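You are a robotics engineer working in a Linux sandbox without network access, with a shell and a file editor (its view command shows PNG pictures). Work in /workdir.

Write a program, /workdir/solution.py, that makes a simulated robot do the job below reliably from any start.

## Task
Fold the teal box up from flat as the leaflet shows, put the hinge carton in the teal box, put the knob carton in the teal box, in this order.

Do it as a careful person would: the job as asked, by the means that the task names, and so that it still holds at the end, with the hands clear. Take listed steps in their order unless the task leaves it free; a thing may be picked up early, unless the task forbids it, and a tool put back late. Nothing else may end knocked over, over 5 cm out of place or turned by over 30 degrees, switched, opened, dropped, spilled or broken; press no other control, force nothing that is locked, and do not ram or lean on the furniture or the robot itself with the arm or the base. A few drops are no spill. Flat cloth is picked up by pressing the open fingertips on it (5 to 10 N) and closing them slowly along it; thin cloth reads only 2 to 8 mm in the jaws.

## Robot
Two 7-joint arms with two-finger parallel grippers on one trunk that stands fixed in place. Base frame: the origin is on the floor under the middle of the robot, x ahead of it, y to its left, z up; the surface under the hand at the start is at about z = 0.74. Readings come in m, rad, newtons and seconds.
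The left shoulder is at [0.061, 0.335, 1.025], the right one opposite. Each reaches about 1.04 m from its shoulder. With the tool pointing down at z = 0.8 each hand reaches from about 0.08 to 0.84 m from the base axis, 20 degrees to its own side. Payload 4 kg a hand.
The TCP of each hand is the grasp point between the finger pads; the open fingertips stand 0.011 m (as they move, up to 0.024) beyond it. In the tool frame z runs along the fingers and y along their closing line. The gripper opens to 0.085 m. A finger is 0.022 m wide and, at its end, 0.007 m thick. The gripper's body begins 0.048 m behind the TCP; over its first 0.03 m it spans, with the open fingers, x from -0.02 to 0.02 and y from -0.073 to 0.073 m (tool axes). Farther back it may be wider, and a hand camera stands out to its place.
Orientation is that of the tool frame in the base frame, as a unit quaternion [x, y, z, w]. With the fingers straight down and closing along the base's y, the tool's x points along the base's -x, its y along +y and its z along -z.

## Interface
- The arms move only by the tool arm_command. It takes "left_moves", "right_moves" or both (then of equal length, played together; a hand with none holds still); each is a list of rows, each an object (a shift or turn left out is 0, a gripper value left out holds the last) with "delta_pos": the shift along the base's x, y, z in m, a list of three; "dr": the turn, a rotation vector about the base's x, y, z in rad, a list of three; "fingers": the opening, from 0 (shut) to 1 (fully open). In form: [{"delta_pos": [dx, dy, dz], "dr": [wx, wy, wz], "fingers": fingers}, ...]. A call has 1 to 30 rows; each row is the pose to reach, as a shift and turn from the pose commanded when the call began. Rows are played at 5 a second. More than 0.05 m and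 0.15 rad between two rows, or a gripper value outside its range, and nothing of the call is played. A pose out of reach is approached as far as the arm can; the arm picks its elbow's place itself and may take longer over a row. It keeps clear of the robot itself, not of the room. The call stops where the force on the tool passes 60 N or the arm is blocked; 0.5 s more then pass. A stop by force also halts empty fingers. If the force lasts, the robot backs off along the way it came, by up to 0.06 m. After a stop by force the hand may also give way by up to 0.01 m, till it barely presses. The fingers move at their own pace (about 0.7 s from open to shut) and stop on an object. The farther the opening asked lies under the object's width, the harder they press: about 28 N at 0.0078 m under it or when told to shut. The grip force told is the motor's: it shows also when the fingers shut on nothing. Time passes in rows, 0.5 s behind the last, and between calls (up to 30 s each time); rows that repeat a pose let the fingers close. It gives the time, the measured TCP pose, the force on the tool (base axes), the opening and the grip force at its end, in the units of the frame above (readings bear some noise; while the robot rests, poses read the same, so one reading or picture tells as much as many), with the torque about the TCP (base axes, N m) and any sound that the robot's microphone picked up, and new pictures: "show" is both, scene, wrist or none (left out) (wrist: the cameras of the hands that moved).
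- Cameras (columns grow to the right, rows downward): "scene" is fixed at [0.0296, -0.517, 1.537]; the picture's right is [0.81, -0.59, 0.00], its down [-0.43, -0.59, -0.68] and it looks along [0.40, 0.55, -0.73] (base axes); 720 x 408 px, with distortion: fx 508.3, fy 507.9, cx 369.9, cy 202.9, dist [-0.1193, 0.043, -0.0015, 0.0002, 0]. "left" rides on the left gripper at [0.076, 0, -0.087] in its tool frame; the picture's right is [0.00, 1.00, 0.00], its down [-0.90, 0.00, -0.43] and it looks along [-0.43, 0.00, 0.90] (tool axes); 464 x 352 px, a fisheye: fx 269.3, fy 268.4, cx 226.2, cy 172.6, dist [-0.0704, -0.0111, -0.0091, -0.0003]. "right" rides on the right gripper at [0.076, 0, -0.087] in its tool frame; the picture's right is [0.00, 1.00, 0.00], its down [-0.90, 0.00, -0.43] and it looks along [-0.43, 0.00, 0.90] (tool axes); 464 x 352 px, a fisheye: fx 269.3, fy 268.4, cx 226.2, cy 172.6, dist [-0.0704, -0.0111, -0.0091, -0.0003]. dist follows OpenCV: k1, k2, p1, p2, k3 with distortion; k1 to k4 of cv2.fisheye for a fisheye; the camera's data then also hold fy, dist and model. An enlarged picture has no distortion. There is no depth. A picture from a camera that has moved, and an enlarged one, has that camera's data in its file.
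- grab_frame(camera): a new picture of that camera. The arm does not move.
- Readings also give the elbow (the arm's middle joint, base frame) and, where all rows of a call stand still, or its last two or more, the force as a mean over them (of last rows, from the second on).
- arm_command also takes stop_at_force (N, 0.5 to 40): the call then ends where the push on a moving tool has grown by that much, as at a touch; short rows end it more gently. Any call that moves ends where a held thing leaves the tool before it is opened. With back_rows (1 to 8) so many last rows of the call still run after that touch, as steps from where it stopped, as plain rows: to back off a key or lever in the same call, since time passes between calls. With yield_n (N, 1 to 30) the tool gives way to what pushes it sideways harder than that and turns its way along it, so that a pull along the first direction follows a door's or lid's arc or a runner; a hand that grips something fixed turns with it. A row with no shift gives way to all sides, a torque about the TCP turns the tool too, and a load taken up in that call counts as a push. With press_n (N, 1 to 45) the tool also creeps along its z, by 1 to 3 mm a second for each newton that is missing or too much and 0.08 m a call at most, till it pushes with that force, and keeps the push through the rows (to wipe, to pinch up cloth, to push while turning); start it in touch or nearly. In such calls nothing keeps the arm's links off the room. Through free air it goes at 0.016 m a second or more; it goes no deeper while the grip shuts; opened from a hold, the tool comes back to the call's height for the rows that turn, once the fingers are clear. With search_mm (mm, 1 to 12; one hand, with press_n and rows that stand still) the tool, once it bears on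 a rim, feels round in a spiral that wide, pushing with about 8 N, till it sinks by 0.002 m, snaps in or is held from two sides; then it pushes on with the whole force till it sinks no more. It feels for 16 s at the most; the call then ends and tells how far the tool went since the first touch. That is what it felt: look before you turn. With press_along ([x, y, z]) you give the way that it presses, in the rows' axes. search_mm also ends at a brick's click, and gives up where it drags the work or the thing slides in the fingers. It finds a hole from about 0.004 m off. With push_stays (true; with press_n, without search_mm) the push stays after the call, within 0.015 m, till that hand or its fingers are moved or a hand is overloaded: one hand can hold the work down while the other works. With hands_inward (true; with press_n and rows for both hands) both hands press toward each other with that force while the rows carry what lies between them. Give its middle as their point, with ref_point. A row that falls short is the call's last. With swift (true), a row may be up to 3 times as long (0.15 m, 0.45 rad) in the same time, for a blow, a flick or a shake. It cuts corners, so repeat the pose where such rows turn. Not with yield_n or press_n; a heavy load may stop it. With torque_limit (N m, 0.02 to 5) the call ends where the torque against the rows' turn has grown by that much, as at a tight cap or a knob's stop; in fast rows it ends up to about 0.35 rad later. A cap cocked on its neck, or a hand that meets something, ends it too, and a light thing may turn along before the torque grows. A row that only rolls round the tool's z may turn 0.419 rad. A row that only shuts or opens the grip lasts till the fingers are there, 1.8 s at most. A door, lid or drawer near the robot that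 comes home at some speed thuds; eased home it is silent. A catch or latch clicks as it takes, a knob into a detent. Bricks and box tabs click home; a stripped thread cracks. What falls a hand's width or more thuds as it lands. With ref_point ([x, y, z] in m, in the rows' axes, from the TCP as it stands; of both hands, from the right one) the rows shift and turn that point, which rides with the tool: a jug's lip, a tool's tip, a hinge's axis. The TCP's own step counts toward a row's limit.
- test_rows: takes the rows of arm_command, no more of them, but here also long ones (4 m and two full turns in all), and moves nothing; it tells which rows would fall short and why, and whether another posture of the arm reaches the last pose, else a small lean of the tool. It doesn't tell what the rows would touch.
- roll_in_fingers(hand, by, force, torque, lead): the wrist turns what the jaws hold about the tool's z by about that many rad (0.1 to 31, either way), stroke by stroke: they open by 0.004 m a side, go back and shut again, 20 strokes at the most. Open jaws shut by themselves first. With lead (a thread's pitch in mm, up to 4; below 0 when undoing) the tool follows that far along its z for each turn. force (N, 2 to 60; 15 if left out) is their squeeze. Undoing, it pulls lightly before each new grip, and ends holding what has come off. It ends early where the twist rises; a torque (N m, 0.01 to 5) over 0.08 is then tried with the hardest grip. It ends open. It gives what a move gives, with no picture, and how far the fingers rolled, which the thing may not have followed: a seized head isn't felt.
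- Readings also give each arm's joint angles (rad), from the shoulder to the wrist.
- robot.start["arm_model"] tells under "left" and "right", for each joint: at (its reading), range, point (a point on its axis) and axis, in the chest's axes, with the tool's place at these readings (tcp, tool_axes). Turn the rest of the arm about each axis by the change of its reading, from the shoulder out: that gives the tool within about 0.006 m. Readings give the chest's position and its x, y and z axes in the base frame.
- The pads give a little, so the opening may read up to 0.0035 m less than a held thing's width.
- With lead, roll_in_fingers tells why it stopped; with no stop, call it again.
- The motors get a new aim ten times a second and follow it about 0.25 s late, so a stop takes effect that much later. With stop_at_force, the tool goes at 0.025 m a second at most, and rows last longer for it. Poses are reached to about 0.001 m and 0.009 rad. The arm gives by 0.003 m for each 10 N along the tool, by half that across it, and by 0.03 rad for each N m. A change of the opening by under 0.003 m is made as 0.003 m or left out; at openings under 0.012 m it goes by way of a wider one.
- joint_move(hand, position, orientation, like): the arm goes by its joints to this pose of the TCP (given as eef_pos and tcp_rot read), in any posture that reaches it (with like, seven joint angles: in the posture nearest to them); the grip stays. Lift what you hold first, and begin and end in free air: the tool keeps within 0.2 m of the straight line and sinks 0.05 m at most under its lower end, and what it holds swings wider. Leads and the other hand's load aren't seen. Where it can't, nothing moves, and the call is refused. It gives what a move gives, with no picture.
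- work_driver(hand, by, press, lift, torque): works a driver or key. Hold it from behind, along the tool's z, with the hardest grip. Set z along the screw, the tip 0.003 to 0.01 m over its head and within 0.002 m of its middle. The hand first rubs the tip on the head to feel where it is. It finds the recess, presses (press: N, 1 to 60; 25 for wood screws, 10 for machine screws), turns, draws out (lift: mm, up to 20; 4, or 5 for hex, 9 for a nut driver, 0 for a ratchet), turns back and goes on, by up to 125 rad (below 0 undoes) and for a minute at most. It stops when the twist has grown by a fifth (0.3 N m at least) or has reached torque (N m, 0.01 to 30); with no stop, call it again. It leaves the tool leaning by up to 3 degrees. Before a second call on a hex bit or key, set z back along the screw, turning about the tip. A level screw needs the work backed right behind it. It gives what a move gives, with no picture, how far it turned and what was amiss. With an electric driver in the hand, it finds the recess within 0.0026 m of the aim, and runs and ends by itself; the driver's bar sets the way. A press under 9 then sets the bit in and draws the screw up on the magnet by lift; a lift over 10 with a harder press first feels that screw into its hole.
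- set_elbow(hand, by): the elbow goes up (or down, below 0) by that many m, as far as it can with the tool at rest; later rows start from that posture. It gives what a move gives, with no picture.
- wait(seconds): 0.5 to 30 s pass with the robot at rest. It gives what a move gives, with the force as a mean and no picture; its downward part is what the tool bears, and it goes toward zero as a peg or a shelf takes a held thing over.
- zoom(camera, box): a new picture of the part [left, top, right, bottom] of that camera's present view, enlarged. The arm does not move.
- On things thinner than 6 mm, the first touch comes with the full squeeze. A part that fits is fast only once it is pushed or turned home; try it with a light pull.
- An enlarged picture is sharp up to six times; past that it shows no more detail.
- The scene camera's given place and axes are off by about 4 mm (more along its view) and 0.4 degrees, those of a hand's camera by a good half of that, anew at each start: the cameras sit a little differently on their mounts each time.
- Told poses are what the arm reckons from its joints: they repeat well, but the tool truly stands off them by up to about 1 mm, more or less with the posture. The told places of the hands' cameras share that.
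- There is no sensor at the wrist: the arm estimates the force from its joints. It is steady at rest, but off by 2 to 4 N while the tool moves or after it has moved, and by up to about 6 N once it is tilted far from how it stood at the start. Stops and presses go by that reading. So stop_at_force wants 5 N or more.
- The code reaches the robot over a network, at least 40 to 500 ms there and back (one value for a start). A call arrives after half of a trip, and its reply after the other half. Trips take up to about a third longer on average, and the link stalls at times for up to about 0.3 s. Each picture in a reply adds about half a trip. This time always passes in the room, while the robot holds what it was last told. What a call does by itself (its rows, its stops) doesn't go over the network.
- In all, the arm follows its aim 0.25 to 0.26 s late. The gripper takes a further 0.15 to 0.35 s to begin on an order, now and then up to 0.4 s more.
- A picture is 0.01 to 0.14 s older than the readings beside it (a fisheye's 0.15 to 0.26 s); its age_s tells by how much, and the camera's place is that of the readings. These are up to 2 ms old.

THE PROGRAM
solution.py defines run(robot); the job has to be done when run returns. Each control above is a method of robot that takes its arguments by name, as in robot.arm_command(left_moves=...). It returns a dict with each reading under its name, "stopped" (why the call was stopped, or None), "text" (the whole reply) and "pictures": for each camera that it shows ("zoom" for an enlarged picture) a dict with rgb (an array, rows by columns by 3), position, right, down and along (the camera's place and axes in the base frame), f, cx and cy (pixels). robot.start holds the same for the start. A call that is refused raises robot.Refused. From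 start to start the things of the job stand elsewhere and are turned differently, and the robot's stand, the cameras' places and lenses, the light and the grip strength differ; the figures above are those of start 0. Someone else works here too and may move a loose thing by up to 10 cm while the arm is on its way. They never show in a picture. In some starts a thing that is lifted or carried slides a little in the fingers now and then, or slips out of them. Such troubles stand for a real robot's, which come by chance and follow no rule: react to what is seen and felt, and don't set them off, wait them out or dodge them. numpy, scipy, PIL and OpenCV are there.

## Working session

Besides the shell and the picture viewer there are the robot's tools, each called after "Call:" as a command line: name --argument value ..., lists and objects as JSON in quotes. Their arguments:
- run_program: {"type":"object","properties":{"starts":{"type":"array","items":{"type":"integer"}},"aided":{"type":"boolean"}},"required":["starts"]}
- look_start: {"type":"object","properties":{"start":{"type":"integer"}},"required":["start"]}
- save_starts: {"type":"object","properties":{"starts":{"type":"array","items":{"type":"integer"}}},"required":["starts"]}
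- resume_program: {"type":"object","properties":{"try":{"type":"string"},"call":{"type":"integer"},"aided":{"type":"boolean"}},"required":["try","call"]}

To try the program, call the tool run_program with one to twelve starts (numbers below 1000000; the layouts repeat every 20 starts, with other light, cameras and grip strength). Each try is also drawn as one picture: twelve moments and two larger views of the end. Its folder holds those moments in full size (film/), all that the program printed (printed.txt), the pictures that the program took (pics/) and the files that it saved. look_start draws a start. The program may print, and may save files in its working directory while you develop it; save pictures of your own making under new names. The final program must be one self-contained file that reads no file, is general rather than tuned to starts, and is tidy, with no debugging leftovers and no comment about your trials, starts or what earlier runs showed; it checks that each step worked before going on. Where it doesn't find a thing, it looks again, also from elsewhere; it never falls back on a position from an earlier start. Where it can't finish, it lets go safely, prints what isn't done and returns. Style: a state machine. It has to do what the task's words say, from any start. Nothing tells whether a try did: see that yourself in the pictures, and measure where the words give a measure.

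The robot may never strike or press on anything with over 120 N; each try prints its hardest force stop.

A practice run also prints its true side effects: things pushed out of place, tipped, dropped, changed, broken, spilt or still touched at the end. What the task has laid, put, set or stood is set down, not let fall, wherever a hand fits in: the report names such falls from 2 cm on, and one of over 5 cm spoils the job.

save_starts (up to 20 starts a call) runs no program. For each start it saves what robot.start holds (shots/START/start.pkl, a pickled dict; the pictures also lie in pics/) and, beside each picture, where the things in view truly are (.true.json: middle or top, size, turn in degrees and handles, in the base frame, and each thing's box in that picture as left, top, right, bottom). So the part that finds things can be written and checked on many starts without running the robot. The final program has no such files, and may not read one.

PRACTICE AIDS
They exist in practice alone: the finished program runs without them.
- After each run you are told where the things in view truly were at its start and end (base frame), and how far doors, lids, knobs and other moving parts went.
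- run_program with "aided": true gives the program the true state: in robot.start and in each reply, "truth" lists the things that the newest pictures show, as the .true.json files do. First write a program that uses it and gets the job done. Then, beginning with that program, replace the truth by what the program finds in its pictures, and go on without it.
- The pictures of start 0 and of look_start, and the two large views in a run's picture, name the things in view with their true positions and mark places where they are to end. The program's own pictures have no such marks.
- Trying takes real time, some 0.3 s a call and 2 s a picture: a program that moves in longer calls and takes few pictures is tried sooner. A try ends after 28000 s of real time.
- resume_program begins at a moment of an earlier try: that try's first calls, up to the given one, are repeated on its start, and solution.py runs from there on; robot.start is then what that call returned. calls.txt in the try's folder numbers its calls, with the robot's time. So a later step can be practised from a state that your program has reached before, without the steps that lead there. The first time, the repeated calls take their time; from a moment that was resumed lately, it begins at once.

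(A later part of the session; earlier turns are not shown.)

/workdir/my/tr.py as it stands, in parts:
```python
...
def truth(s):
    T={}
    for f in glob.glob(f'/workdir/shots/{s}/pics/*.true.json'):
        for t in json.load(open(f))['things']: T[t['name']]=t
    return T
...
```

```bash
cd /workdir; cat > solution.py <<'E'
import numpy as np, cv2
def sv(n,p): cv2.imwrite(n+'.png',p['rgb'][:,:,::-1])
def run(robot):
    for i,b in enumerate([[420,60,700,220],[420,150,700,340],[480,90,600,170],[560,120,700,240],[430,140,560,260],[480,220,620,330],[260,160,430,260],[260,240,430,340]]):
        r=robot.zoom(camera='scene',box=b)
        print({k:(v if k!='rgb' else v.shape) for k,v in r['pictures']['zoom'].items()})
        sv(f'z{i}',r['pictures']['zoom'])
    print(r['text'])
    print([a for a in dir(robot) if not a.startswith('_')])
E
```

```text
(no output)
```

Call:
run_program --starts '[13]'

```text
start 13: the program ran to its end; ended at 5 s after 8 calls; force stops 0; side effects: none; picture: runs/002_start13/film.png
truly, at the start (base frame, m): teal box middle [0.391, 0.001, 0.741], turned 77.0 degrees; hinge carton middle [0.53, 0.279, 0.754], turned 161.0 degrees; teal box inside top [0.387, 0.002, 0.743], turned 77.0 degrees; knob carton middle [0.512, -0.33, 0.754], turned -22.0 degrees; teal box right inner wall middle [0.438, 0.205, 0.741], turned to 0.0 degrees (shut 90.0, open 0.0); teal box right wall top middle [0.43, 0.172, 0.741], turned to 0.0 degrees (shut 90.0, open 0.0); teal box left front ear middle [0.456, -0.152, 0.741], turned to 0.0 degrees (shut 90.0, open 0.0); teal box left wall top middle [0.352, -0.169, 0.741], turned to 0.0 degrees (shut 90.0, open 0.0); teal box left outer wall middle [0.36, -0.135, 0.741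], turned to 0.0 degrees (shut 90.0, open 0.0); teal box left inner wall middle [0.345, -0.203, 0.741], turned to 0.0 degrees (shut 90.0, open 0.0); teal box right outer wall middle [0.423, 0.138, 0.741], turned to 0.0 degrees (shut 90.0, open 0.0); teal box right front ear middle [0.516, 0.111, 0.741], turned to 0.0 degrees (shut 90.0, open 0.0); teal box right back ear middle [0.327, 0.154, 0.741], turned to 0.0 degrees (shut 90.0, open 0.0); teal box front wall middle [0.487, -0.021, 0.741], turned to 0.0 degrees (shut 90.0, open 0.0); teal box left back ear middle [0.267, -0.108, 0.741], turned to 0.0 degrees (shut 90.0, open 0.0); leaflet middle [0.723, -0.162, 0.873], turned -87.0 degrees
truly, at the end (base frame, m): teal box middle [0.391, 0.001, 0.741], turned 77.0 degrees; hinge carton middle [0.53, 0.279, 0.754], turned 161.0 degrees; teal box inside top [0.387, 0.002, 0.743], turned 77.0 degrees; knob carton middle [0.512, -0.33, 0.754], turned -22.0 degrees; teal box right inner wall middle [0.438, 0.205, 0.741], turned to 0.0 degrees (shut 90.0, open 0.0); teal box right wall top middle [0.43, 0.172, 0.741], turned to 0.0 degrees (shut 90.0, open 0.0); teal box left front ear middle [0.456, -0.152, 0.741], turned to 0.0 degrees (shut 90.0, open 0.0); teal box left wall top middle [0.352, -0.169, 0.741], turned to 0.0 degrees (shut 90.0, open 0.0); teal box left outer wall middle [0.36, -0.135, 0.741], turned to 0.0 degrees (shut 90.0, open 0.0); teal box left inner wall middle [0.345, -0.203, 0.741], turned to 0.0 degrees (shut 90.0, open 0.0); teal box right outer wall middle [0.423, 0.138, 0.741], turned to 0.0 degrees (shut 90.0, open 0.0); teal box right front ear middle [0.516, 0.111, 0.741], turned to 0.0 degrees (shut 90.0, open 0.0); teal box right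 back ear middle [0.327, 0.154, 0.741], turned to 0.0 degrees (shut 90.0, open 0.0); teal box front wall middle [0.487, -0.021, 0.741], turned to 0.0 degrees (shut 90.0, open 0.0); teal box left back ear middle [0.267, -0.108, 0.741], turned to 0.0 degrees (shut 90.0, open 0.0); leaflet middle [0.723, -0.162, 0.873], turned -87.0 degrees
truly, parts that move: teal box right inner wall turns from 90 (shut) to 0 (open) degrees: 0 at the start, 0 to 0 on the way, 0 at the end; teal box right wall top turns from 90 (shut) to 0 (open) degrees: 0 at the start, 0 to 0 on the way, 0 at the end; teal box left front ear turns from 90 (shut) to 0 (open) degrees: 0 at the start, 0 to 0 on the way, 0 at the end; teal box left wall top turns from 90 (shut) to 0 (open) degrees: 0 at the start, 0 to 0 on the way, 0 at the end; teal box left outer wall turns from 90 (shut) to 0 (open) degrees: 0 at the start, 0 to 0 on the way, 0 at the end; teal box left inner wall turns from 90 (shut) to 0 (open) degrees: 0 at the start, 0 to 0 on the way, 0 at the end; teal box right outer wall turns from 90 (shut) to 0 (open) degrees: 0 at the start, 0 to 0 on the way, 0 at the end; teal box right front ear turns from 90 (shut) to 0 (open) degrees: 0 at the start, 0 to 0 on the way, 0 at the end
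{'position': array([ 0.171 , -0.7487,  1.3358]), 'right': array([ 0.931 , -0.3651,  0.    ]), 'down': array([-0.2011, -0.5129, -0.8346]), 'along': array([ 0.3047,  0.777 , -0.5509]), 'f': 1228.3, 'cx': -121.3, 'cy': 365.2, 'age_s': 0.096, 'rgb': (411, 720, 3)}
{'position': array([ 0.171 , -0.7487,  1.3358]), 'right': array([ 0.931 , -0.3651,  0.    ]), 'down': array([-0.2011, -0.5129, -0.8346]), 'along': array([ 0.3047,  0.777 , -0.5509]), 'f': 1043.4, 'cx': -49.4, 'cy': 113.0, 'age_s': 0.095, 'rgb': (411, 720, 3)}
{'position': array([ 0.171 , -0.7487,  1.3358]), 'right': array([ 0.931 , -0.3651,  0.    ]), 'down': array([-0.2011, -0.5129, -0.8346]), 'along': array([ 0.3047,  0.777 , -0.5509]), 'f': 2521.6, 'cx': -502.0, 'cy': 575.3, 'age_s': 0.093, 'rgb': (411, 720, 3)}
{'position': array([ 0.171 , -0.7487,  1.3358]), 'right': array([ 0.931 , -0.3651,  0.    ]), 'down': array([-0.2011, -0.5129, -0.8346]), 'along': array([ 0.3047,  0.777 , -0.5509]), 'f': 1659.1, 'cx': -521.1, 'cy': 283.1, 'age_s': 0.095, 'rgb': (411, 720, 3)}
{'position': array([ 0.171 , -0.7487,  1.3358]), 'right': array([ 0.931 , -0.3651,  0.    ]), 'down': array([-0.2011, -0.5129, -0.8346]), 'along': array([ 0.3047,  0.777 , -0.5509]), 'f': 1711.0, 'cx': -67.1, 'cy': 215.0, 'age_s': 0.093, 'rgb': (411, 720, 3)}
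{'position': array([ 0.171 , -0.7487,  1.3358]), 'right': array([ 0.931 , -0.3651,  0.    ]), 'down': array([-0.2011, -0.5129, -0.8346]), 'along': array([ 0.3047,  0.777 , -0.5509]), 'f': 1821.0, 'cx': -302.6, 'cy': -61.9, 'age_s': 0.105, 'rgb': (411, 720, 3)}
{'position': array([ 0.171 , -0.7487,  1.3358]), 'right': array([ 0.931 , -0.3651,  0.    ]), 'down': array([-0.2011, -0.5129, -0.8346]), 'along': array([ 0.3047,  0.777 , -0.5509]), 'f': 2074.7, 'cx': 462.9, 'cy': 176.2, 'age_s': 0.116, 'rgb': (411, 720, 3)}
{'position': array([ 0.171 , -0.7487,  1.3358]), 'right': array([ 0.931 , -0.3651,  0.    ]), 'down': array([-0.2011, -0.5129, -0.8346]), 'along': array([ 0.3047,  0.777 , -0.5509]), 'f': 2045.8, 'cx': 462.0, 'cy': -149.6, 'age_s': 0.094, 'rgb': (411, 720, 3)}
4.02 times; it has an f, cx and cy of its own
['Refused', 'start']
```

```bash
cd /workdir; ls runs/002_start13 runs/002_start13/*/; python3 -c "
import cv2,numpy as np
g=[cv2.imread(f'runs/002_start13/z{i}.png') for i in (0,2,3,4,6,7)]
cv2.imwrite('my/a.png',np.vstack([np.hstack(g[i:i+2]) for i in (0,2,4)]))
"
```

```text
runs/002_start13:
calls.txt
film
film.png
pics
printed.txt
solution.py
z0.png
z1.png
z2.png
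z3.png
z4.png
z5.png
z6.png
z7.png

runs/002_start13/film/:
00_0s.png
01_0s.png
02_0s.png
03_0s.png
04_0s.png
05_0s.png
06_5s.png
07_5s.png
08_5s.png
09_5s.png
10_5s.png
11_5s.png

runs/002_start13/pics/:
000_left.json
000_left.png
000_right.json
000_right.png
000_scene.json
000_scene.png
001_zoom.json
001_zoom.png
002_zoom.json
002_zoom.png
003_zoom.json
003_zoom.png
004_zoom.json
004_zoom.png
005_zoom.json
005_zoom.png
006_zoom.json
006_zoom.png
007_zoom.json
007_zoom.png
008_zoom.json
008_zoom.png
```

View /workdir/my/a.png

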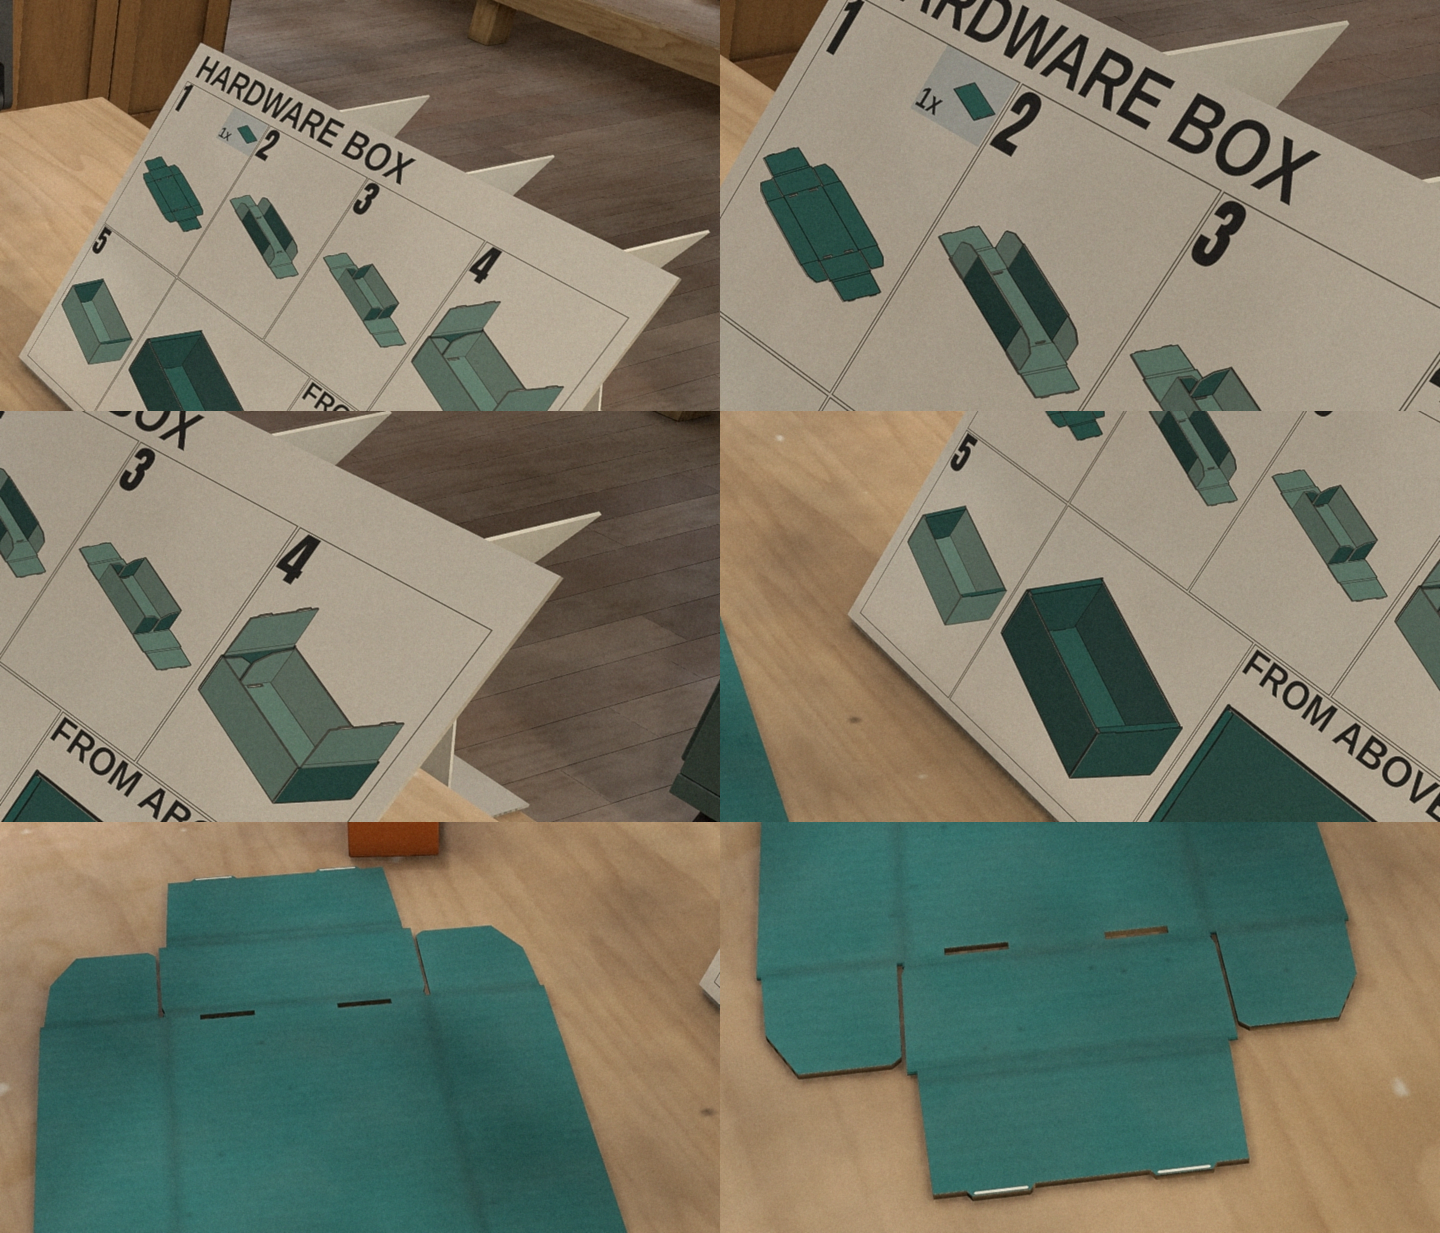

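```bash
cd /workdir; cat > my/lib.py <<'E'
import numpy as np, cv2, math, pickle
from scipy.spatial.transform import Rotation as Rot
np.set_printoptions(precision=4,suppress=True,linewidth=160)
rad=math.radians
def V(*a): return np.array(a,float)
def unit(v): v=np.asarray(v,float); return v/np.linalg.norm(v)
def rv(axis,deg): return Rot.from_rotvec(unit(axis)*rad(deg)).as_matrix()
def frame(z,x):
    z=unit(z); x=np.asarray(x,float); x=unit(x-z*(x@z)); return np.column_stack([x,np.cross(z,x),z])
DOWN=frame([0,0,-1],[-1,0,0])
H=('left','right')
class Bot:
    def __init__(s,robot):
        s.r=robot; s.last=robot.start; s.cmd={}; s.n=0; s.truth={}
        s.take(robot.start)
        for h in H: s.sync(h); s.cmd[h][2]=min(1,s.last[h+'_opening']/0.085)
    def take(s,r):
        if 'left_eef_pos' in r or 'right_eef_pos' in r: s.last={**s.last,**r}
        t=r.get('truth')
        if t:
            if isinstance(t,dict): t=t.get('things',t)
            for x in t: s.truth[x['name']]=x
    def pos(s,h): return np.array(s.last[h+'_eef_pos'])
    def rot(s,h): return Rot.from_quat(s.last[h+'_tcp_rot']).as_matrix()
    def force(s,h): return np.array(s.last[h+'_contact_force'])
    def sync(s,h): s.cmd[h]=[s.pos(h),s.rot(h),s.cmd[h][2] if h in s.cmd else 1.0]
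    def path(s,h,wps,step=0.04,turn=0.13):
        p,R,f=s.cmd[h]; out=[]
        for w in wps:
            p2=p if w[0] is None else np.asarray(w[0],float); R2=R if len(w)<2 or w[1] is None else w[1]; f2=f if len(w)<3 or w[2] is None else w[2]
            r=Rot.from_matrix(R2@R.T).as_rotvec()
            n=max(1,math.ceil(np.linalg.norm(p2-p)/step),math.ceil(np.linalg.norm(r)/turn))
            for i in range(1,n+1): out.append((p+(p2-p)*i/n,Rot.from_rotvec(r*i/n).as_matrix()@R,f2))
            p,R,f=p2,R2,f2
        return out
    def rows(s,h,rows):
        p,R,f=s.cmd[h]
        return [{'delta_pos':(q[0]-p).tolist(),'dr':Rot.from_matrix(q[1]@R.T).as_rotvec().tolist(),'fingers':float(q[2])} for q in rows]
    def go(s,step=0.04,turn=0.13,tag='',**kw):
        P={h:s.path(h,kw.pop(h),step,turn) for h in H if h in kw}
        n=max(len(p) for p in P.values())
        for h in P: P[h]+= [P[h][-1]]*(n-len(P[h]))
        for i in range(0,n,20):
            a={h+'_moves':s.rows(h,P[h][i:i+20]) for h in P}
            r=s.r.arm_command(**a,**kw); s.n+=1; s.take(r)
            for h in P:
                s.cmd[h]=list(P[h][min(i+19,n-1)])
            extra=[l for l in r['text'].split('\n') if not l.startswith(('left_','right_','chest','t:')) and l.strip()]
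            print(f"#{s.n} {tag} t={r['t']}",*[f"{h[0]}: p={s.pos(h)} e={(s.pos(h)-s.cmd[h][0])*1000} F={s.force(h)} o={s.last[h+'_opening']}" for h in P],*extra)
            for h in P:
                if r['stopped'] or 'press_n' in kw or 'yield_n' in kw or np.linalg.norm(s.pos(h)-s.cmd[h][0])>0.012: s.sync(h)
            if r['stopped']: break
        return r
    def snap(s,name,at=None,size=0.2,cam='scene'):
        if at is None: r=s.r.grab_frame(camera=cam); p=r['pictures'][cam]
        else:
            c=s.r.start['pictures'].get('scene',None) if cam=='scene' else None
            if c is None: c=s.r.grab_frame(camera=cam)['pictures'][cam]; s.n+=1
            if cam=='scene': s.r.start['pictures']['scene']=c
            d=np.asarray(at)-c['position']; z=d@c['along']; u=c['cx']+c['f']*(d@c['right'])/z; v=c['cy']+c['f']*(d@c['down'])/z; w=c['f']*size/z
            hh,ww=c['rgb'].shape[:2]
            r=s.r.zoom(camera=cam,box=[int(max(0,u-w)),int(max(0,v-w*hh/ww)),int(min(ww,u+w)),int(min(hh,v+w*hh/ww))]); p=r['pictures']['zoom']
        s.n+=1; s.take(r)
        cv2.imwrite(f's{s.n:03d}_{name}.png',p['rgb'][:,:,::-1])
        s.angles(name)
        return p
    def angles(s,tag=''):
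        b=s.truth.get('teal box',{})
        print('   ',tag,'box',b.get('centre'),b.get('yaw'),b.get('tilt'),{''.join(w[0] for w in n.split()[2:]):t['now'] for n,t in sorted(s.truth.items()) if 'now' in t})
class Box:
    """u: long axis toward robot's left, v: across toward the robot, w: up from the table"""
    def __init__(s,c,yaw):
        a=rad(yaw); u=V(math.cos(a),math.sin(a),0)
        if u[1]<0:u=-u
        s.R=np.column_stack([u,np.cross([0,0,1],u),[0,0,1]]); s.c=V(c[0],c[1],0.74)
    def p(s,u,v,w): return s.c+s.R@V(u,v,w)
    def d(s,u,v,w): return s.R@V(u,v,w)
    def inv(s,p): return s.R.T@(p-s.c)
def truebox(b):
    t=b.truth['teal box']; return Box(t['centre'],t['yaw'])
E
cat > my/mk.sh <<'E'
#!/bin/bash
cat /workdir/my/lib.py $@ > /workdir/solution.py
E
chmod +x my/mk.sh
cat > my/sheet.py <<'E'
import sys,glob,cv2,numpy as np,os
d=sorted(glob.glob('/workdir/runs/*'))[-1] if len(sys.argv)<2 or sys.argv[1]=='-' else glob.glob(f'/workdir/runs/{sys.argv[1]}*')[0]
cols=int(sys.argv[2]) if len(sys.argv)>2 else 2
pat=sys.argv[3] if len(sys.argv)>3 else 's[0-9]*.png'
fs=sorted(glob.glob(d+'/'+pat))
if len(sys.argv)>4: fs=eval('fs['+sys.argv[4]+']')
W=1440//max(cols,2); ims=[]
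for f in fs:
    im=cv2.imread(f); h=int(W*0.58); s=min(W/im.shape[1],h/im.shape[0]); im=cv2.resize(im,None,fx=s,fy=s,interpolation=cv2.INTER_AREA)
    o=np.zeros((h,W,3),np.uint8); o[:im.shape[0],:im.shape[1]]=im[:h,:W]
    cv2.putText(o,os.path.basename(f)[:-4],(4,16),0,0.5,(0,0,255),2); ims.append(o)
while len(ims)%cols: ims.append(np.zeros_like(ims[0]))
cv2.imwrite('/workdir/my/a.png',np.vstack([np.hstack(ims[i:i+cols]) for i in range(0,len(ims),cols)]))
E
cat > my/e.py <<'E'
def run(robot):
    b=Bot(robot); print(type(robot.start['truth']), str(robot.start['truth'])[:200]); B=truebox(b)
    b.go(left=[(V(.45,.33,.95),DOWN,1)],right=[(V(.42,-.2,.80),DOWN,0)])
    r=b.go(right=[(V(.42,-.2,.75),)],stop_at_force=5,step=0.004); print(r['text'])
    b.go(right=[(None,)]*3)
    b.snap('closed',b.pos('right')+V(0,0,.03),0.1)
    b.go(right=[(b.pos('right')+V(0,0,.01),None,0),(None,None,1),(None,),(None,),(None,)])
    r=b.go(right=[(V(.42,-.2,.74),)],stop_at_force=5,step=0.004)
    b.go(right=[(None,)]*3)
    b.snap('open',b.pos('right')+V(0,0,.03),0.1)
    b.snap('w',cam='right')
    b.go(right=[(b.pos('right')+V(0,0,.05),None,0.3)])
    b.go(right=[(None,rv([0,0,1],90)@DOWN)])
    b.snap('half',b.pos('right')+V(0,0,.03),0.1)
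    b.snap('half',b.pos('right')+V(0,0,.12),0.3)
    b.go(right=[(None,None,0)]*4)
    b.snap('shut',b.pos('right')+V(0,0,.0),0.06)
    print(robot.test_rows(right_moves=[{'delta_pos':[0.5,0,0]}])['text'])
E
my/mk.sh my/e.py
```

```text
(no output)
```

Call:
run_program --starts '[12]' --aided true

```text
start 12: the program ran to its end; ended at 21 s after 16 calls; force stops 0; side effects: none; picture: runs/003_start12/film.png
truly, at the start (base frame, m): teal box middle [0.435, 0.08, 0.741], turned 93.0 degrees; hinge carton middle [0.55, 0.381, 0.754], turned 56.0 degrees; teal box inside top [0.431, 0.08, 0.743], turned 93.0 degrees; knob carton middle [0.424, -0.304, 0.754], turned -94.0 degrees; teal box right inner wall middle [0.423, 0.289, 0.741], turned to 0.0 degrees (shut 90.0, open 0.0); teal box right wall top middle [0.425, 0.255, 0.741], turned to 0.0 degrees (shut 90.0, open 0.0); teal box right outer wall middle [0.427, 0.22, 0.741], turned to 0.0 degrees (shut 90.0, open 0.0); teal box right front ear middle [0.524, 0.22, 0.741], turned to 0.0 degrees (shut 90.0, open 0.0); teal box left inner wall middle [0.446, -0.129, 0.741], turned to 0.0 degrees (shut 90.0, open 0.0); teal box left wall top middle [0.444, -0.095, 0.741], turned to 0.0 degrees (shut 90.0, open 0.0); teal box right back ear middle [0.331, 0.209, 0.741], turned to 0.0 degrees (shut 90.0, open 0.0); teal box left outer wall middle [0.442, -0.06, 0.741], turned to 0.0 degrees (shut 90.0, open 0.0); teal box left back ear middle [0.346, -0.06, 0.741], turned to 0.0 degrees (shut 90.0, open 0.0); teal box left front ear middle [0.539, -0.049, 0.741], turned to 0.0 degrees (shut 90.0, open 0.0); teal box front wall middle [0.533, 0.085, 0.741], turned to 0.0 degrees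 (shut 90.0, open 0.0); teal box back wall middle [0.337, 0.075, 0.741], turned to 0.0 degrees (shut 90.0, open 0.0)
truly, at the end (base frame, m): teal box middle [0.435, 0.08, 0.741], turned 93.0 degrees; hinge carton middle [0.55, 0.381, 0.754], turned 56.0 degrees; teal box inside top [0.431, 0.08, 0.743], turned 93.0 degrees; knob carton middle [0.424, -0.304, 0.754], turned -94.0 degrees; teal box left inner wall middle [0.446, -0.129, 0.742], turned to 0.0 degrees (shut 90.0, open 0.0); teal box left wall top middle [0.444, -0.094, 0.742], turned to -0.0 degrees (shut 90.0, open 0.0); teal box left outer wall middle [0.442, -0.06, 0.742], turned to 0.0 degrees (shut 90.0, open 0.0); teal box left back ear middle [0.345, -0.06, 0.742], turned to 0.0 degrees (shut 90.0, open 0.0); teal box left front ear middle [0.539, -0.049, 0.742], turned to 0.0 degrees (shut 90.0, open 0.0); teal box right inner wall middle [0.423, 0.289, 0.742], turned to -0.0 degrees (shut 90.0, open 0.0); teal box right wall top middle [0.425, 0.255, 0.742], turned to -0.0 degrees (shut 90.0, open 0.0); teal box right outer wall middle [0.427, 0.22, 0.742], turned to 0.0 degrees (shut 90.0, open 0.0); teal box right front ear middle [0.524, 0.22, 0.742], turned to 0.0 degrees (shut 90.0, open 0.0); teal box right back ear middle [0.331, 0.209, 0.742], turned to 0.0 degrees (shut 90.0, open 0.0); teal box back wall middle [0.337, 0.075, 0.742], turned to 0.0 degrees (shut 90.0, open 0.0); teal box front wall middle [0.533, 0.085, 0.741], turned to -0.0 degrees (shut 90.0, open 0.0)
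truly, parts that move: teal box right inner wall turns from 90 (shut) to 0 (open) degrees: 0 at the start, 0 to 0 on the way, -0 at the end; teal box right wall top turns from 90 (shut) to 0 (open) degrees: 0 at the start, 0 to 0 on the way, -0 at the end; teal box right outer wall turns from 90 (shut) to 0 (open) degrees: 0 at the start, 0 to 0 on the way, 0 at the end; teal box right front ear turns from 90 (shut) to 0 (open) degrees: 0 at the start, 0 to 0 on the way, 0 at the end; teal box left inner wall turns from 90 (shut) to 0 (open) degrees: 0 at the start, 0 to 0 on the way, 0 at the end; teal box left wall top turns from 90 (shut) to 0 (open) degrees: 0 at the start, 0 to 0 on the way, -0 at the end; teal box right back ear turns from 90 (shut) to 0 (open) degrees: 0 at the start, 0 to 0 on the way, 0 at the end; teal box left outer wall turns from 90 (shut) to 0 (open) degrees: 0 at the start, 0 to 0 on the way, 0 at the end
=[ 0.4198 -0.1999  0.7644] e=[0.2 0.1 0. ] F=[-0.1  0.6 -1. ] o=0.0 right joints allow a turn about the tool's z of: [6.283, -1.396]
    closed box [0.435, 0.08, 0.741] 93.0 0 {'bw': 0.0, 'fw': 0.0, 'lbe': 0.0, 'lfe': 0.0, 'liw': 0.0, 'low': 0.0, 'lwt': 0.0, 'rbe': 0.0, 'rfe': 0.0, 'riw': 0.0, 'row': 0.0, 'rwt': 0.0}
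#5  t=9.2 r: p=[ 0.4205 -0.1998  0.7746] e=[0.7 0.1 0.2] F=[-1.  -1.5 -1. ] o=0.0851 right joints allow a turn about the tool's z of: [6.283, -1.396]
#6  t=11.4 r: p=[ 0.4201 -0.2     0.7537] e=[ 0.1  0.  13.7] F=[-1.4 -1.6  0.2] o=0.0851 right joints allow a turn about the tool's z of: [6.283, -1.396] stopped in row 8 (right hand): the force on the tool changed by as much as was asked; the commanded pose now lies on the row's line, as far along as the tool got
#7  t=12.6 r: p=[ 0.4201 -0.1996  0.7537] e=[0.  0.4 0. ] F=[-1.7 -0.4  1.5] o=0.0856 right joints allow a turn about the tool's z of: [6.283, -1.396]
    open box [0.435, 0.08, 0.742] 93.0 0 {'bw': 0.0, 'fw': -0.0, 'lbe': 0.0, 'lfe': 0.0, 'liw': 0.0, 'low': -0.0, 'lwt': -0.0, 'rbe': 0.0, 'rfe': 0.0, 'riw': -0.0, 'row': 0.0, 'rwt': -0.0}
    w box [0.435, 0.08, 0.742] 93.0 0 {'bw': 0.0, 'fw': -0.0, 'lbe': 0.0, 'lfe': 0.0, 'liw': 0.0, 'low': -0.0, 'lwt': -0.0, 'rbe': 0.0, 'rfe': 0.0, 'riw': -0.0, 'row': 0.0, 'rwt': -0.0}
#10  t=14.6 r: p=[ 0.4205 -0.1994  0.8037] e=[ 0.4  0.2 -0. ] F=[ 0.1 -1.6 -1. ] o=0.0253 right joints allow a turn about the tool's z of: [6.283, -1.396]
#11  t=18.4 r: p=[ 0.4214 -0.1999  0.8035] e=[ 1.3 -0.3 -0.2] F=[ 0.9 -1.4 -0.4] o=0.0253 right joints allow a turn about the tool's z of: [6.283, 0.0]
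    half box [0.435, 0.08, 0.741] 93.0 0 {'bw': 0.0, 'fw': -0.0, 'lbe': 0.0, 'lfe': 0.0, 'liw': 0.0, 'low': 0.0, 'lwt': -0.0, 'rbe': 0.0, 'rfe': 0.0, 'riw': -0.0, 'row': 0.0, 'rwt': -0.0}
    half box [0.435, 0.08, 0.741] 93.0 0 {'bw': 0.0, 'fw': -0.0, 'lbe': 0.0, 'lfe': 0.0, 'liw': 0.0, 'low': 0.0, 'lwt': -0.0, 'rbe': 0.0, 'rfe': 0.0, 'riw': -0.0, 'row': 0.0, 'rwt': -0.0}
#14  t=20.9 r: p=[ 0.4204 -0.1999  0.8033] e=[ 0.3 -0.3 -0.4] F=[ 0.2 -2.2 -1.6] o=0.0 right joints allow a turn about the tool's z of: [6.283, 0.0]
    shut box [0.435, 0.08, 0.741] 93.0 0 {'bw': 0.0, 'fw': -0.0, 'lbe': 0.0, 'lfe': 0.0, 'liw': 0.0, 'low': 0.0, 'lwt': -0.0, 'rbe': 0.0, 'rfe': 0.0, 'riw': -0.0, 'row': 0.0, 'rwt': -0.0}
right hand would fall short: row 1 (row 1: joint 6, 7 at its end (1 is at the shoulder); short by 0.491 m and 0.0 rad; no clear posture reaches the last pose from here)
```

```bash
cd /workdir; cat $(ls -d runs/* | tail -1)/printed.txt; python3 my/sheet.py
```

```text
<class 'list'> [{'name': 'teal box', 'centre': [0.435, 0.08, 0.741], 'size': [0.216, 0.133, 0.003], 'yaw': 93.0, 'tilt': 0, 'foot_top_z': [0.74, 0.743]}, {'name': 'hinge carton', 'centre': [0.55, 0.381, 0.754], 'siz
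#1  t=2.2 l: p=[0.4496 0.3298 0.9499] e=[-0.4 -0.2 -0.1] F=[0.1 2.4 0.8] o=0.0851 r: p=[ 0.4198 -0.1996  0.8   ] e=[-0.2  0.4  0. ] F=[-0.3 -3.2 -1.7] o=0.0 left joints allow a turn about the tool's z of: [1.047, -6.283] right joints allow a turn about the tool's z of: [6.283, -1.396]
#2  t=5.0 r: p=[ 0.4196 -0.2     0.7644] e=[-0.4  0.  14.4] F=[-0.6  0.3 -0.4] o=0.0 right joints allow a turn about the tool's z of: [6.283, -1.396] stopped in row 11 (right hand): the force on the tool changed by as much as was asked; the commanded pose now lies on the row's line, as far along as the tool got
t: 5.0
left_eef_pos: [0.4496, 0.3298, 0.9499]
left_tcp_rot: [0.001, 1.0, 0.002, 0.001]
left_contact_force: [0.2, 2.3, 0.4]
left_ft_torque: [-0.4, 0.06, 0.14]
left_opening: 0.0851
left_finger_force: 0.1
left_joint angles: [-0.813, 0.627, -1.269, 1.81, 0.648, 1.203, 2.487]
left_elbow: [0.2189, 0.5119, 1.3691]
right_eef_pos: [0.4196, -0.2, 0.7644]
right_tcp_rot: [0.0, 1.0, 0.001, 0.0]
right_contact_force: [-0.6, 0.3, -0.4]
right_ft_torque: [-0.16, -0.07, 0.08]
right_opening: 0.0
right_finger_force: 24.5
right_joint angles: [0.045, 0.7, -0.421, 2.061, 0.583, 0.496, 2.241]
right_elbow: [0.329, -0.3239, 1.349]
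right joints allow a turn about the tool's z of: [6.283, -1.396]
chest position: [0.0, 0.0002, 1.0246]
chest axes: [[1.0, 0.0, 0.0], [0.0, 1.0, 0.0], [0.0, 0.0, 1.0]]
stopped in row 11 (right hand): the force on the tool changed by as much as was asked; the commanded pose now lies on the row's line, as far along as the tool got
#3  t=6.3 r: p=[ 0.4198 -0.1999  0.7644] e=[0.2 0.1 0. ] F=[-0.1  0.6 -1. ] o=0.0 right joints allow a turn about the tool's z of: [6.283, -1.396]
    closed box [0.435, 0.08, 0.741] 93.0 0 {'bw': 0.0, 'fw': 0.0, 'lbe': 0.0, 'lfe': 0.0, 'liw': 0.0, 'low': 0.0, 'lwt': 0.0, 'rbe': 0.0, 'rfe': 0.0, 'riw': 0.0, 'row': 0.0, 'rwt': 0.0}
#5  t=9.2 r: p=[ 0.4205 -0.1998  0.7746] e=[0.7 0.1 0.2] F=[-1.  -1.5 -1. ] o=0.0851 right joints allow a turn about the tool's z of: [6.283, -1.396]
#6  t=11.4 r: p=[ 0.4201 -0.2     0.7537] e=[ 0.1  0.  13.7] F=[-1.4 -1.6  0.2] o=0.0851 right joints allow a turn about the tool's z of: [6.283, -1.396] stopped in row 8 (right hand): the force on the tool changed by as much as was asked; the commanded pose now lies on the row's line, as far along as the tool got
#7  t=12.6 r: p=[ 0.4201 -0.1996  0.7537] e=[0.  0.4 0. ] F=[-1.7 -0.4  1.5] o=0.0856 right joints allow a turn about the tool's z of: [6.283, -1.396]
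    open box [0.435, 0.08, 0.742] 93.0 0 {'bw': 0.0, 'fw': -0.0, 'lbe': 0.0, 'lfe': 0.0, 'liw': 0.0, 'low': -0.0, 'lwt': -0.0, 'rbe': 0.0, 'rfe': 0.0, 'riw': -0.0, 'row': 0.0, 'rwt': -0.0}
    w box [0.435, 0.08, 0.742] 93.0 0 {'bw': 0.0, 'fw': -0.0, 'lbe': 0.0, 'lfe': 0.0, 'liw': 0.0, 'low': -0.0, 'lwt': -0.0, 'rbe': 0.0, 'rfe': 0.0, 'riw': -0.0, 'row': 0.0, 'rwt': -0.0}
#10  t=14.6 r: p=[ 0.4205 -0.1994  0.8037] e=[ 0.4  0.2 -0. ] F=[ 0.1 -1.6 -1. ] o=0.0253 right joints allow a turn about the tool's z of: [6.283, -1.396]
#11  t=18.4 r: p=[ 0.4214 -0.1999  0.8035] e=[ 1.3 -0.3 -0.2] F=[ 0.9 -1.4 -0.4] o=0.0253 right joints allow a turn about the tool's z of: [6.283, 0.0]
    half box [0.435, 0.08, 0.741] 93.0 0 {'bw': 0.0, 'fw': -0.0, 'lbe': 0.0, 'lfe': 0.0, 'liw': 0.0, 'low': 0.0, 'lwt': -0.0, 'rbe': 0.0, 'rfe': 0.0, 'riw': -0.0, 'row': 0.0, 'rwt': -0.0}
    half box [0.435, 0.08, 0.741] 93.0 0 {'bw': 0.0, 'fw': -0.0, 'lbe': 0.0, 'lfe': 0.0, 'liw': 0.0, 'low': 0.0, 'lwt': -0.0, 'rbe': 0.0, 'rfe': 0.0, 'riw': -0.0, 'row': 0.0, 'rwt': -0.0}
#14  t=20.9 r: p=[ 0.4204 -0.1999  0.8033] e=[ 0.3 -0.3 -0.4] F=[ 0.2 -2.2 -1.6] o=0.0 right joints allow a turn about the tool's z of: [6.283, 0.0]
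    shut box [0.435, 0.08, 0.741] 93.0 0 {'bw': 0.0, 'fw': -0.0, 'lbe': 0.0, 'lfe': 0.0, 'liw': 0.0, 'low': 0.0, 'lwt': -0.0, 'rbe': 0.0, 'rfe': 0.0, 'riw': -0.0, 'row': 0.0, 'rwt': -0.0}
right hand would fall short: row 1 (row 1: joint 6, 7 at its end (1 is at the shoulder); short by 0.491 m and 0.0 rad; no clear posture reaches the last pose from here)
```

View /workdir/my/a.png

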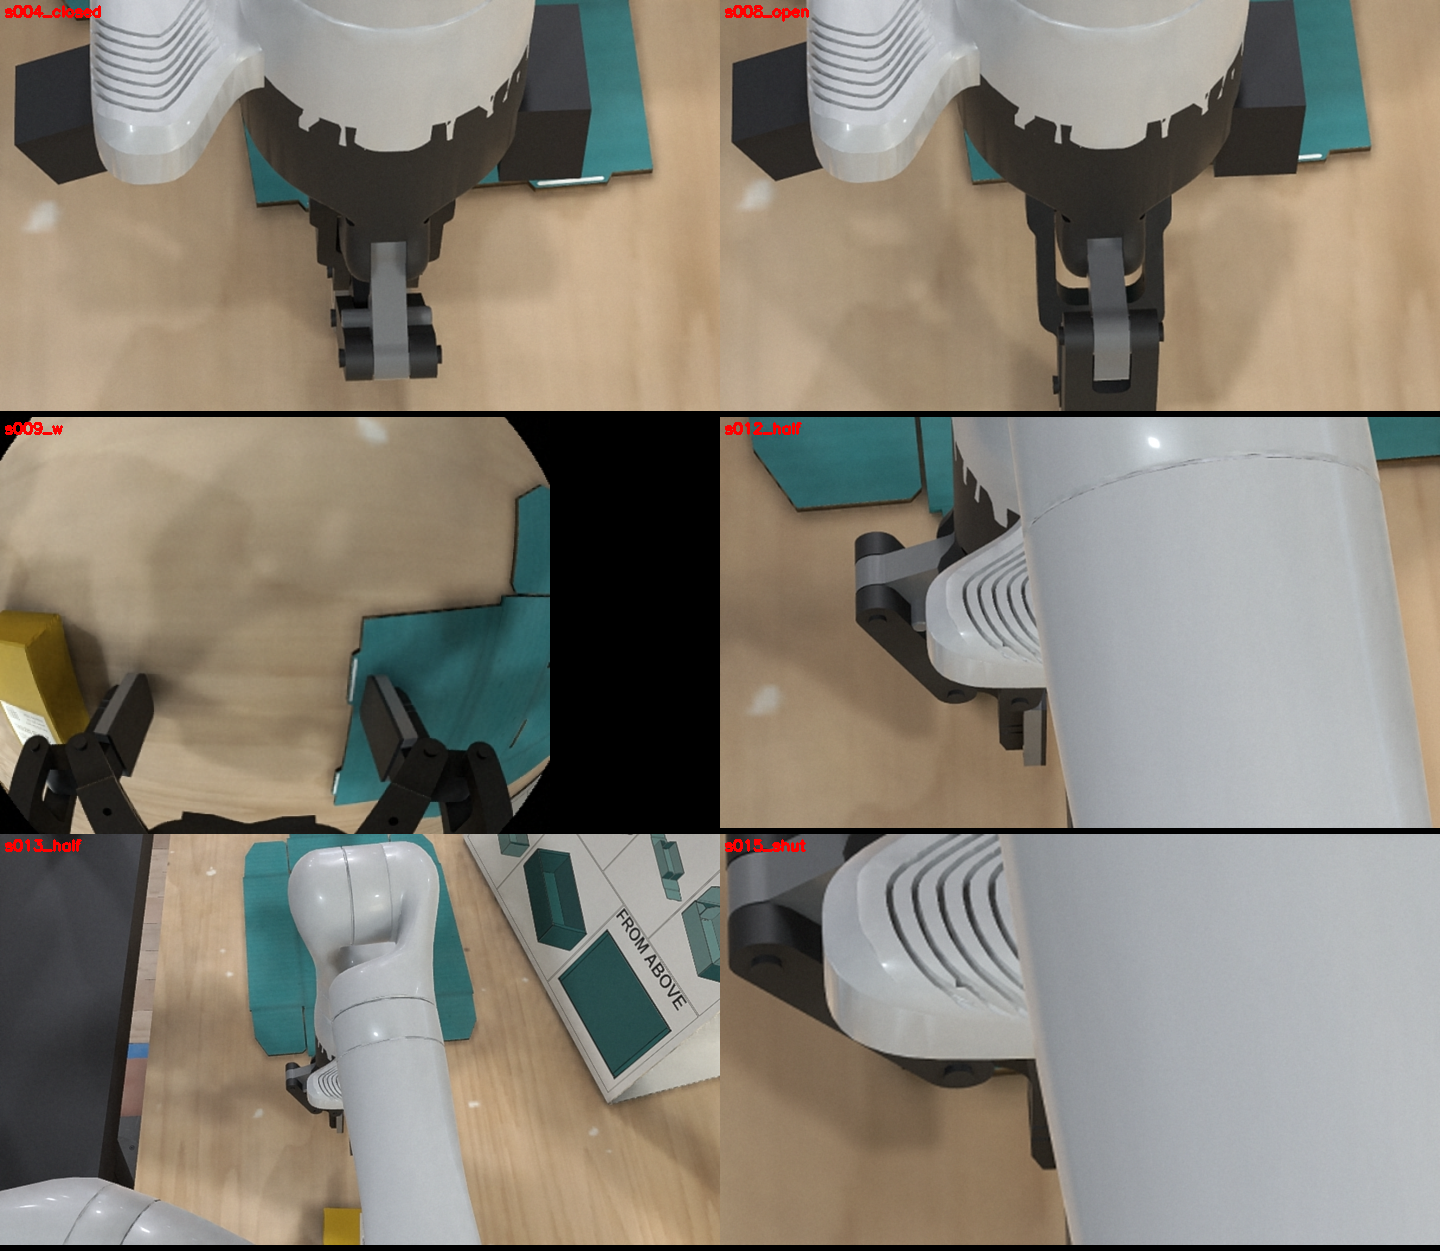

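```bash
cd /workdir; python3 - <<'E'
import re
s=open('my/lib.py').read()
s=s.replace("not l.startswith(('left_','right_','chest','t:'))","not l.startswith(('left_','right_','chest','t:','left joints','right joints'))")
s=s.replace("extra=[l for l in","extra=[l[:90] for l in")
s+='''
TIP=0.0244
def tcp_for(point,R,local):
    return point-R@(np.asarray(local)+V(0,0,TIP))
def ang(b,tag=''):
    r=b.r.grab_frame(camera='scene'); b.n+=1; b.take(r); b.angles(tag)
'''
open('my/lib.py','w').write(s)
E
cat > my/e.py <<'E'
def run(robot):
    b=Bot(robot); B=truebox(b)
    RL=frame(B.d(-0.3,0,-1),B.d(0,1,0)); RR=frame(B.d(0,0,-1),B.d(0,1,0))
    e=lambda v,w: tcp_for(B.p(-0.06,v,w),RR,(-0.011,0,0))
    hp=lambda w: tcp_for(B.p(0.07,-0.02,w),RL,(0,0.007,0))
    b.go(left=[(hp(.05),RL,0),(hp(.01),)],right=[(e(.14,.05),RR,0),(e(.14,.01),)])
    b.go(left=[(hp(-.001),)]*2,right=[(e(.14,.0005),)]*2,step=.004)
    b.go(right=[(e(.1295,.0005),)]*2,step=.003)
    ang(b)
    L=0.063
    for a0,a1 in ((0,10),(10,30),(30,50),(50,70),(70,90)):
        b.go(right=[(e(.0665+L*math.cos(rad(a)),.0005+L*math.sin(rad(a))-0.01*(a/90)**2),) for a in np.arange(a0+2.5,a1+.1,2.5)])
        b.snap(f'a{a1}',B.p(-.06,.08,.03),.15)
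    b.go(right=[(e(.12,.06),)],step=.01)
    b.snap(f'rel',B.p(-.06,.08,.03),.15)
    robot.wait(seconds=10); ang(b)
E
my/mk.sh my/e.py
```

```text
(no output)
```

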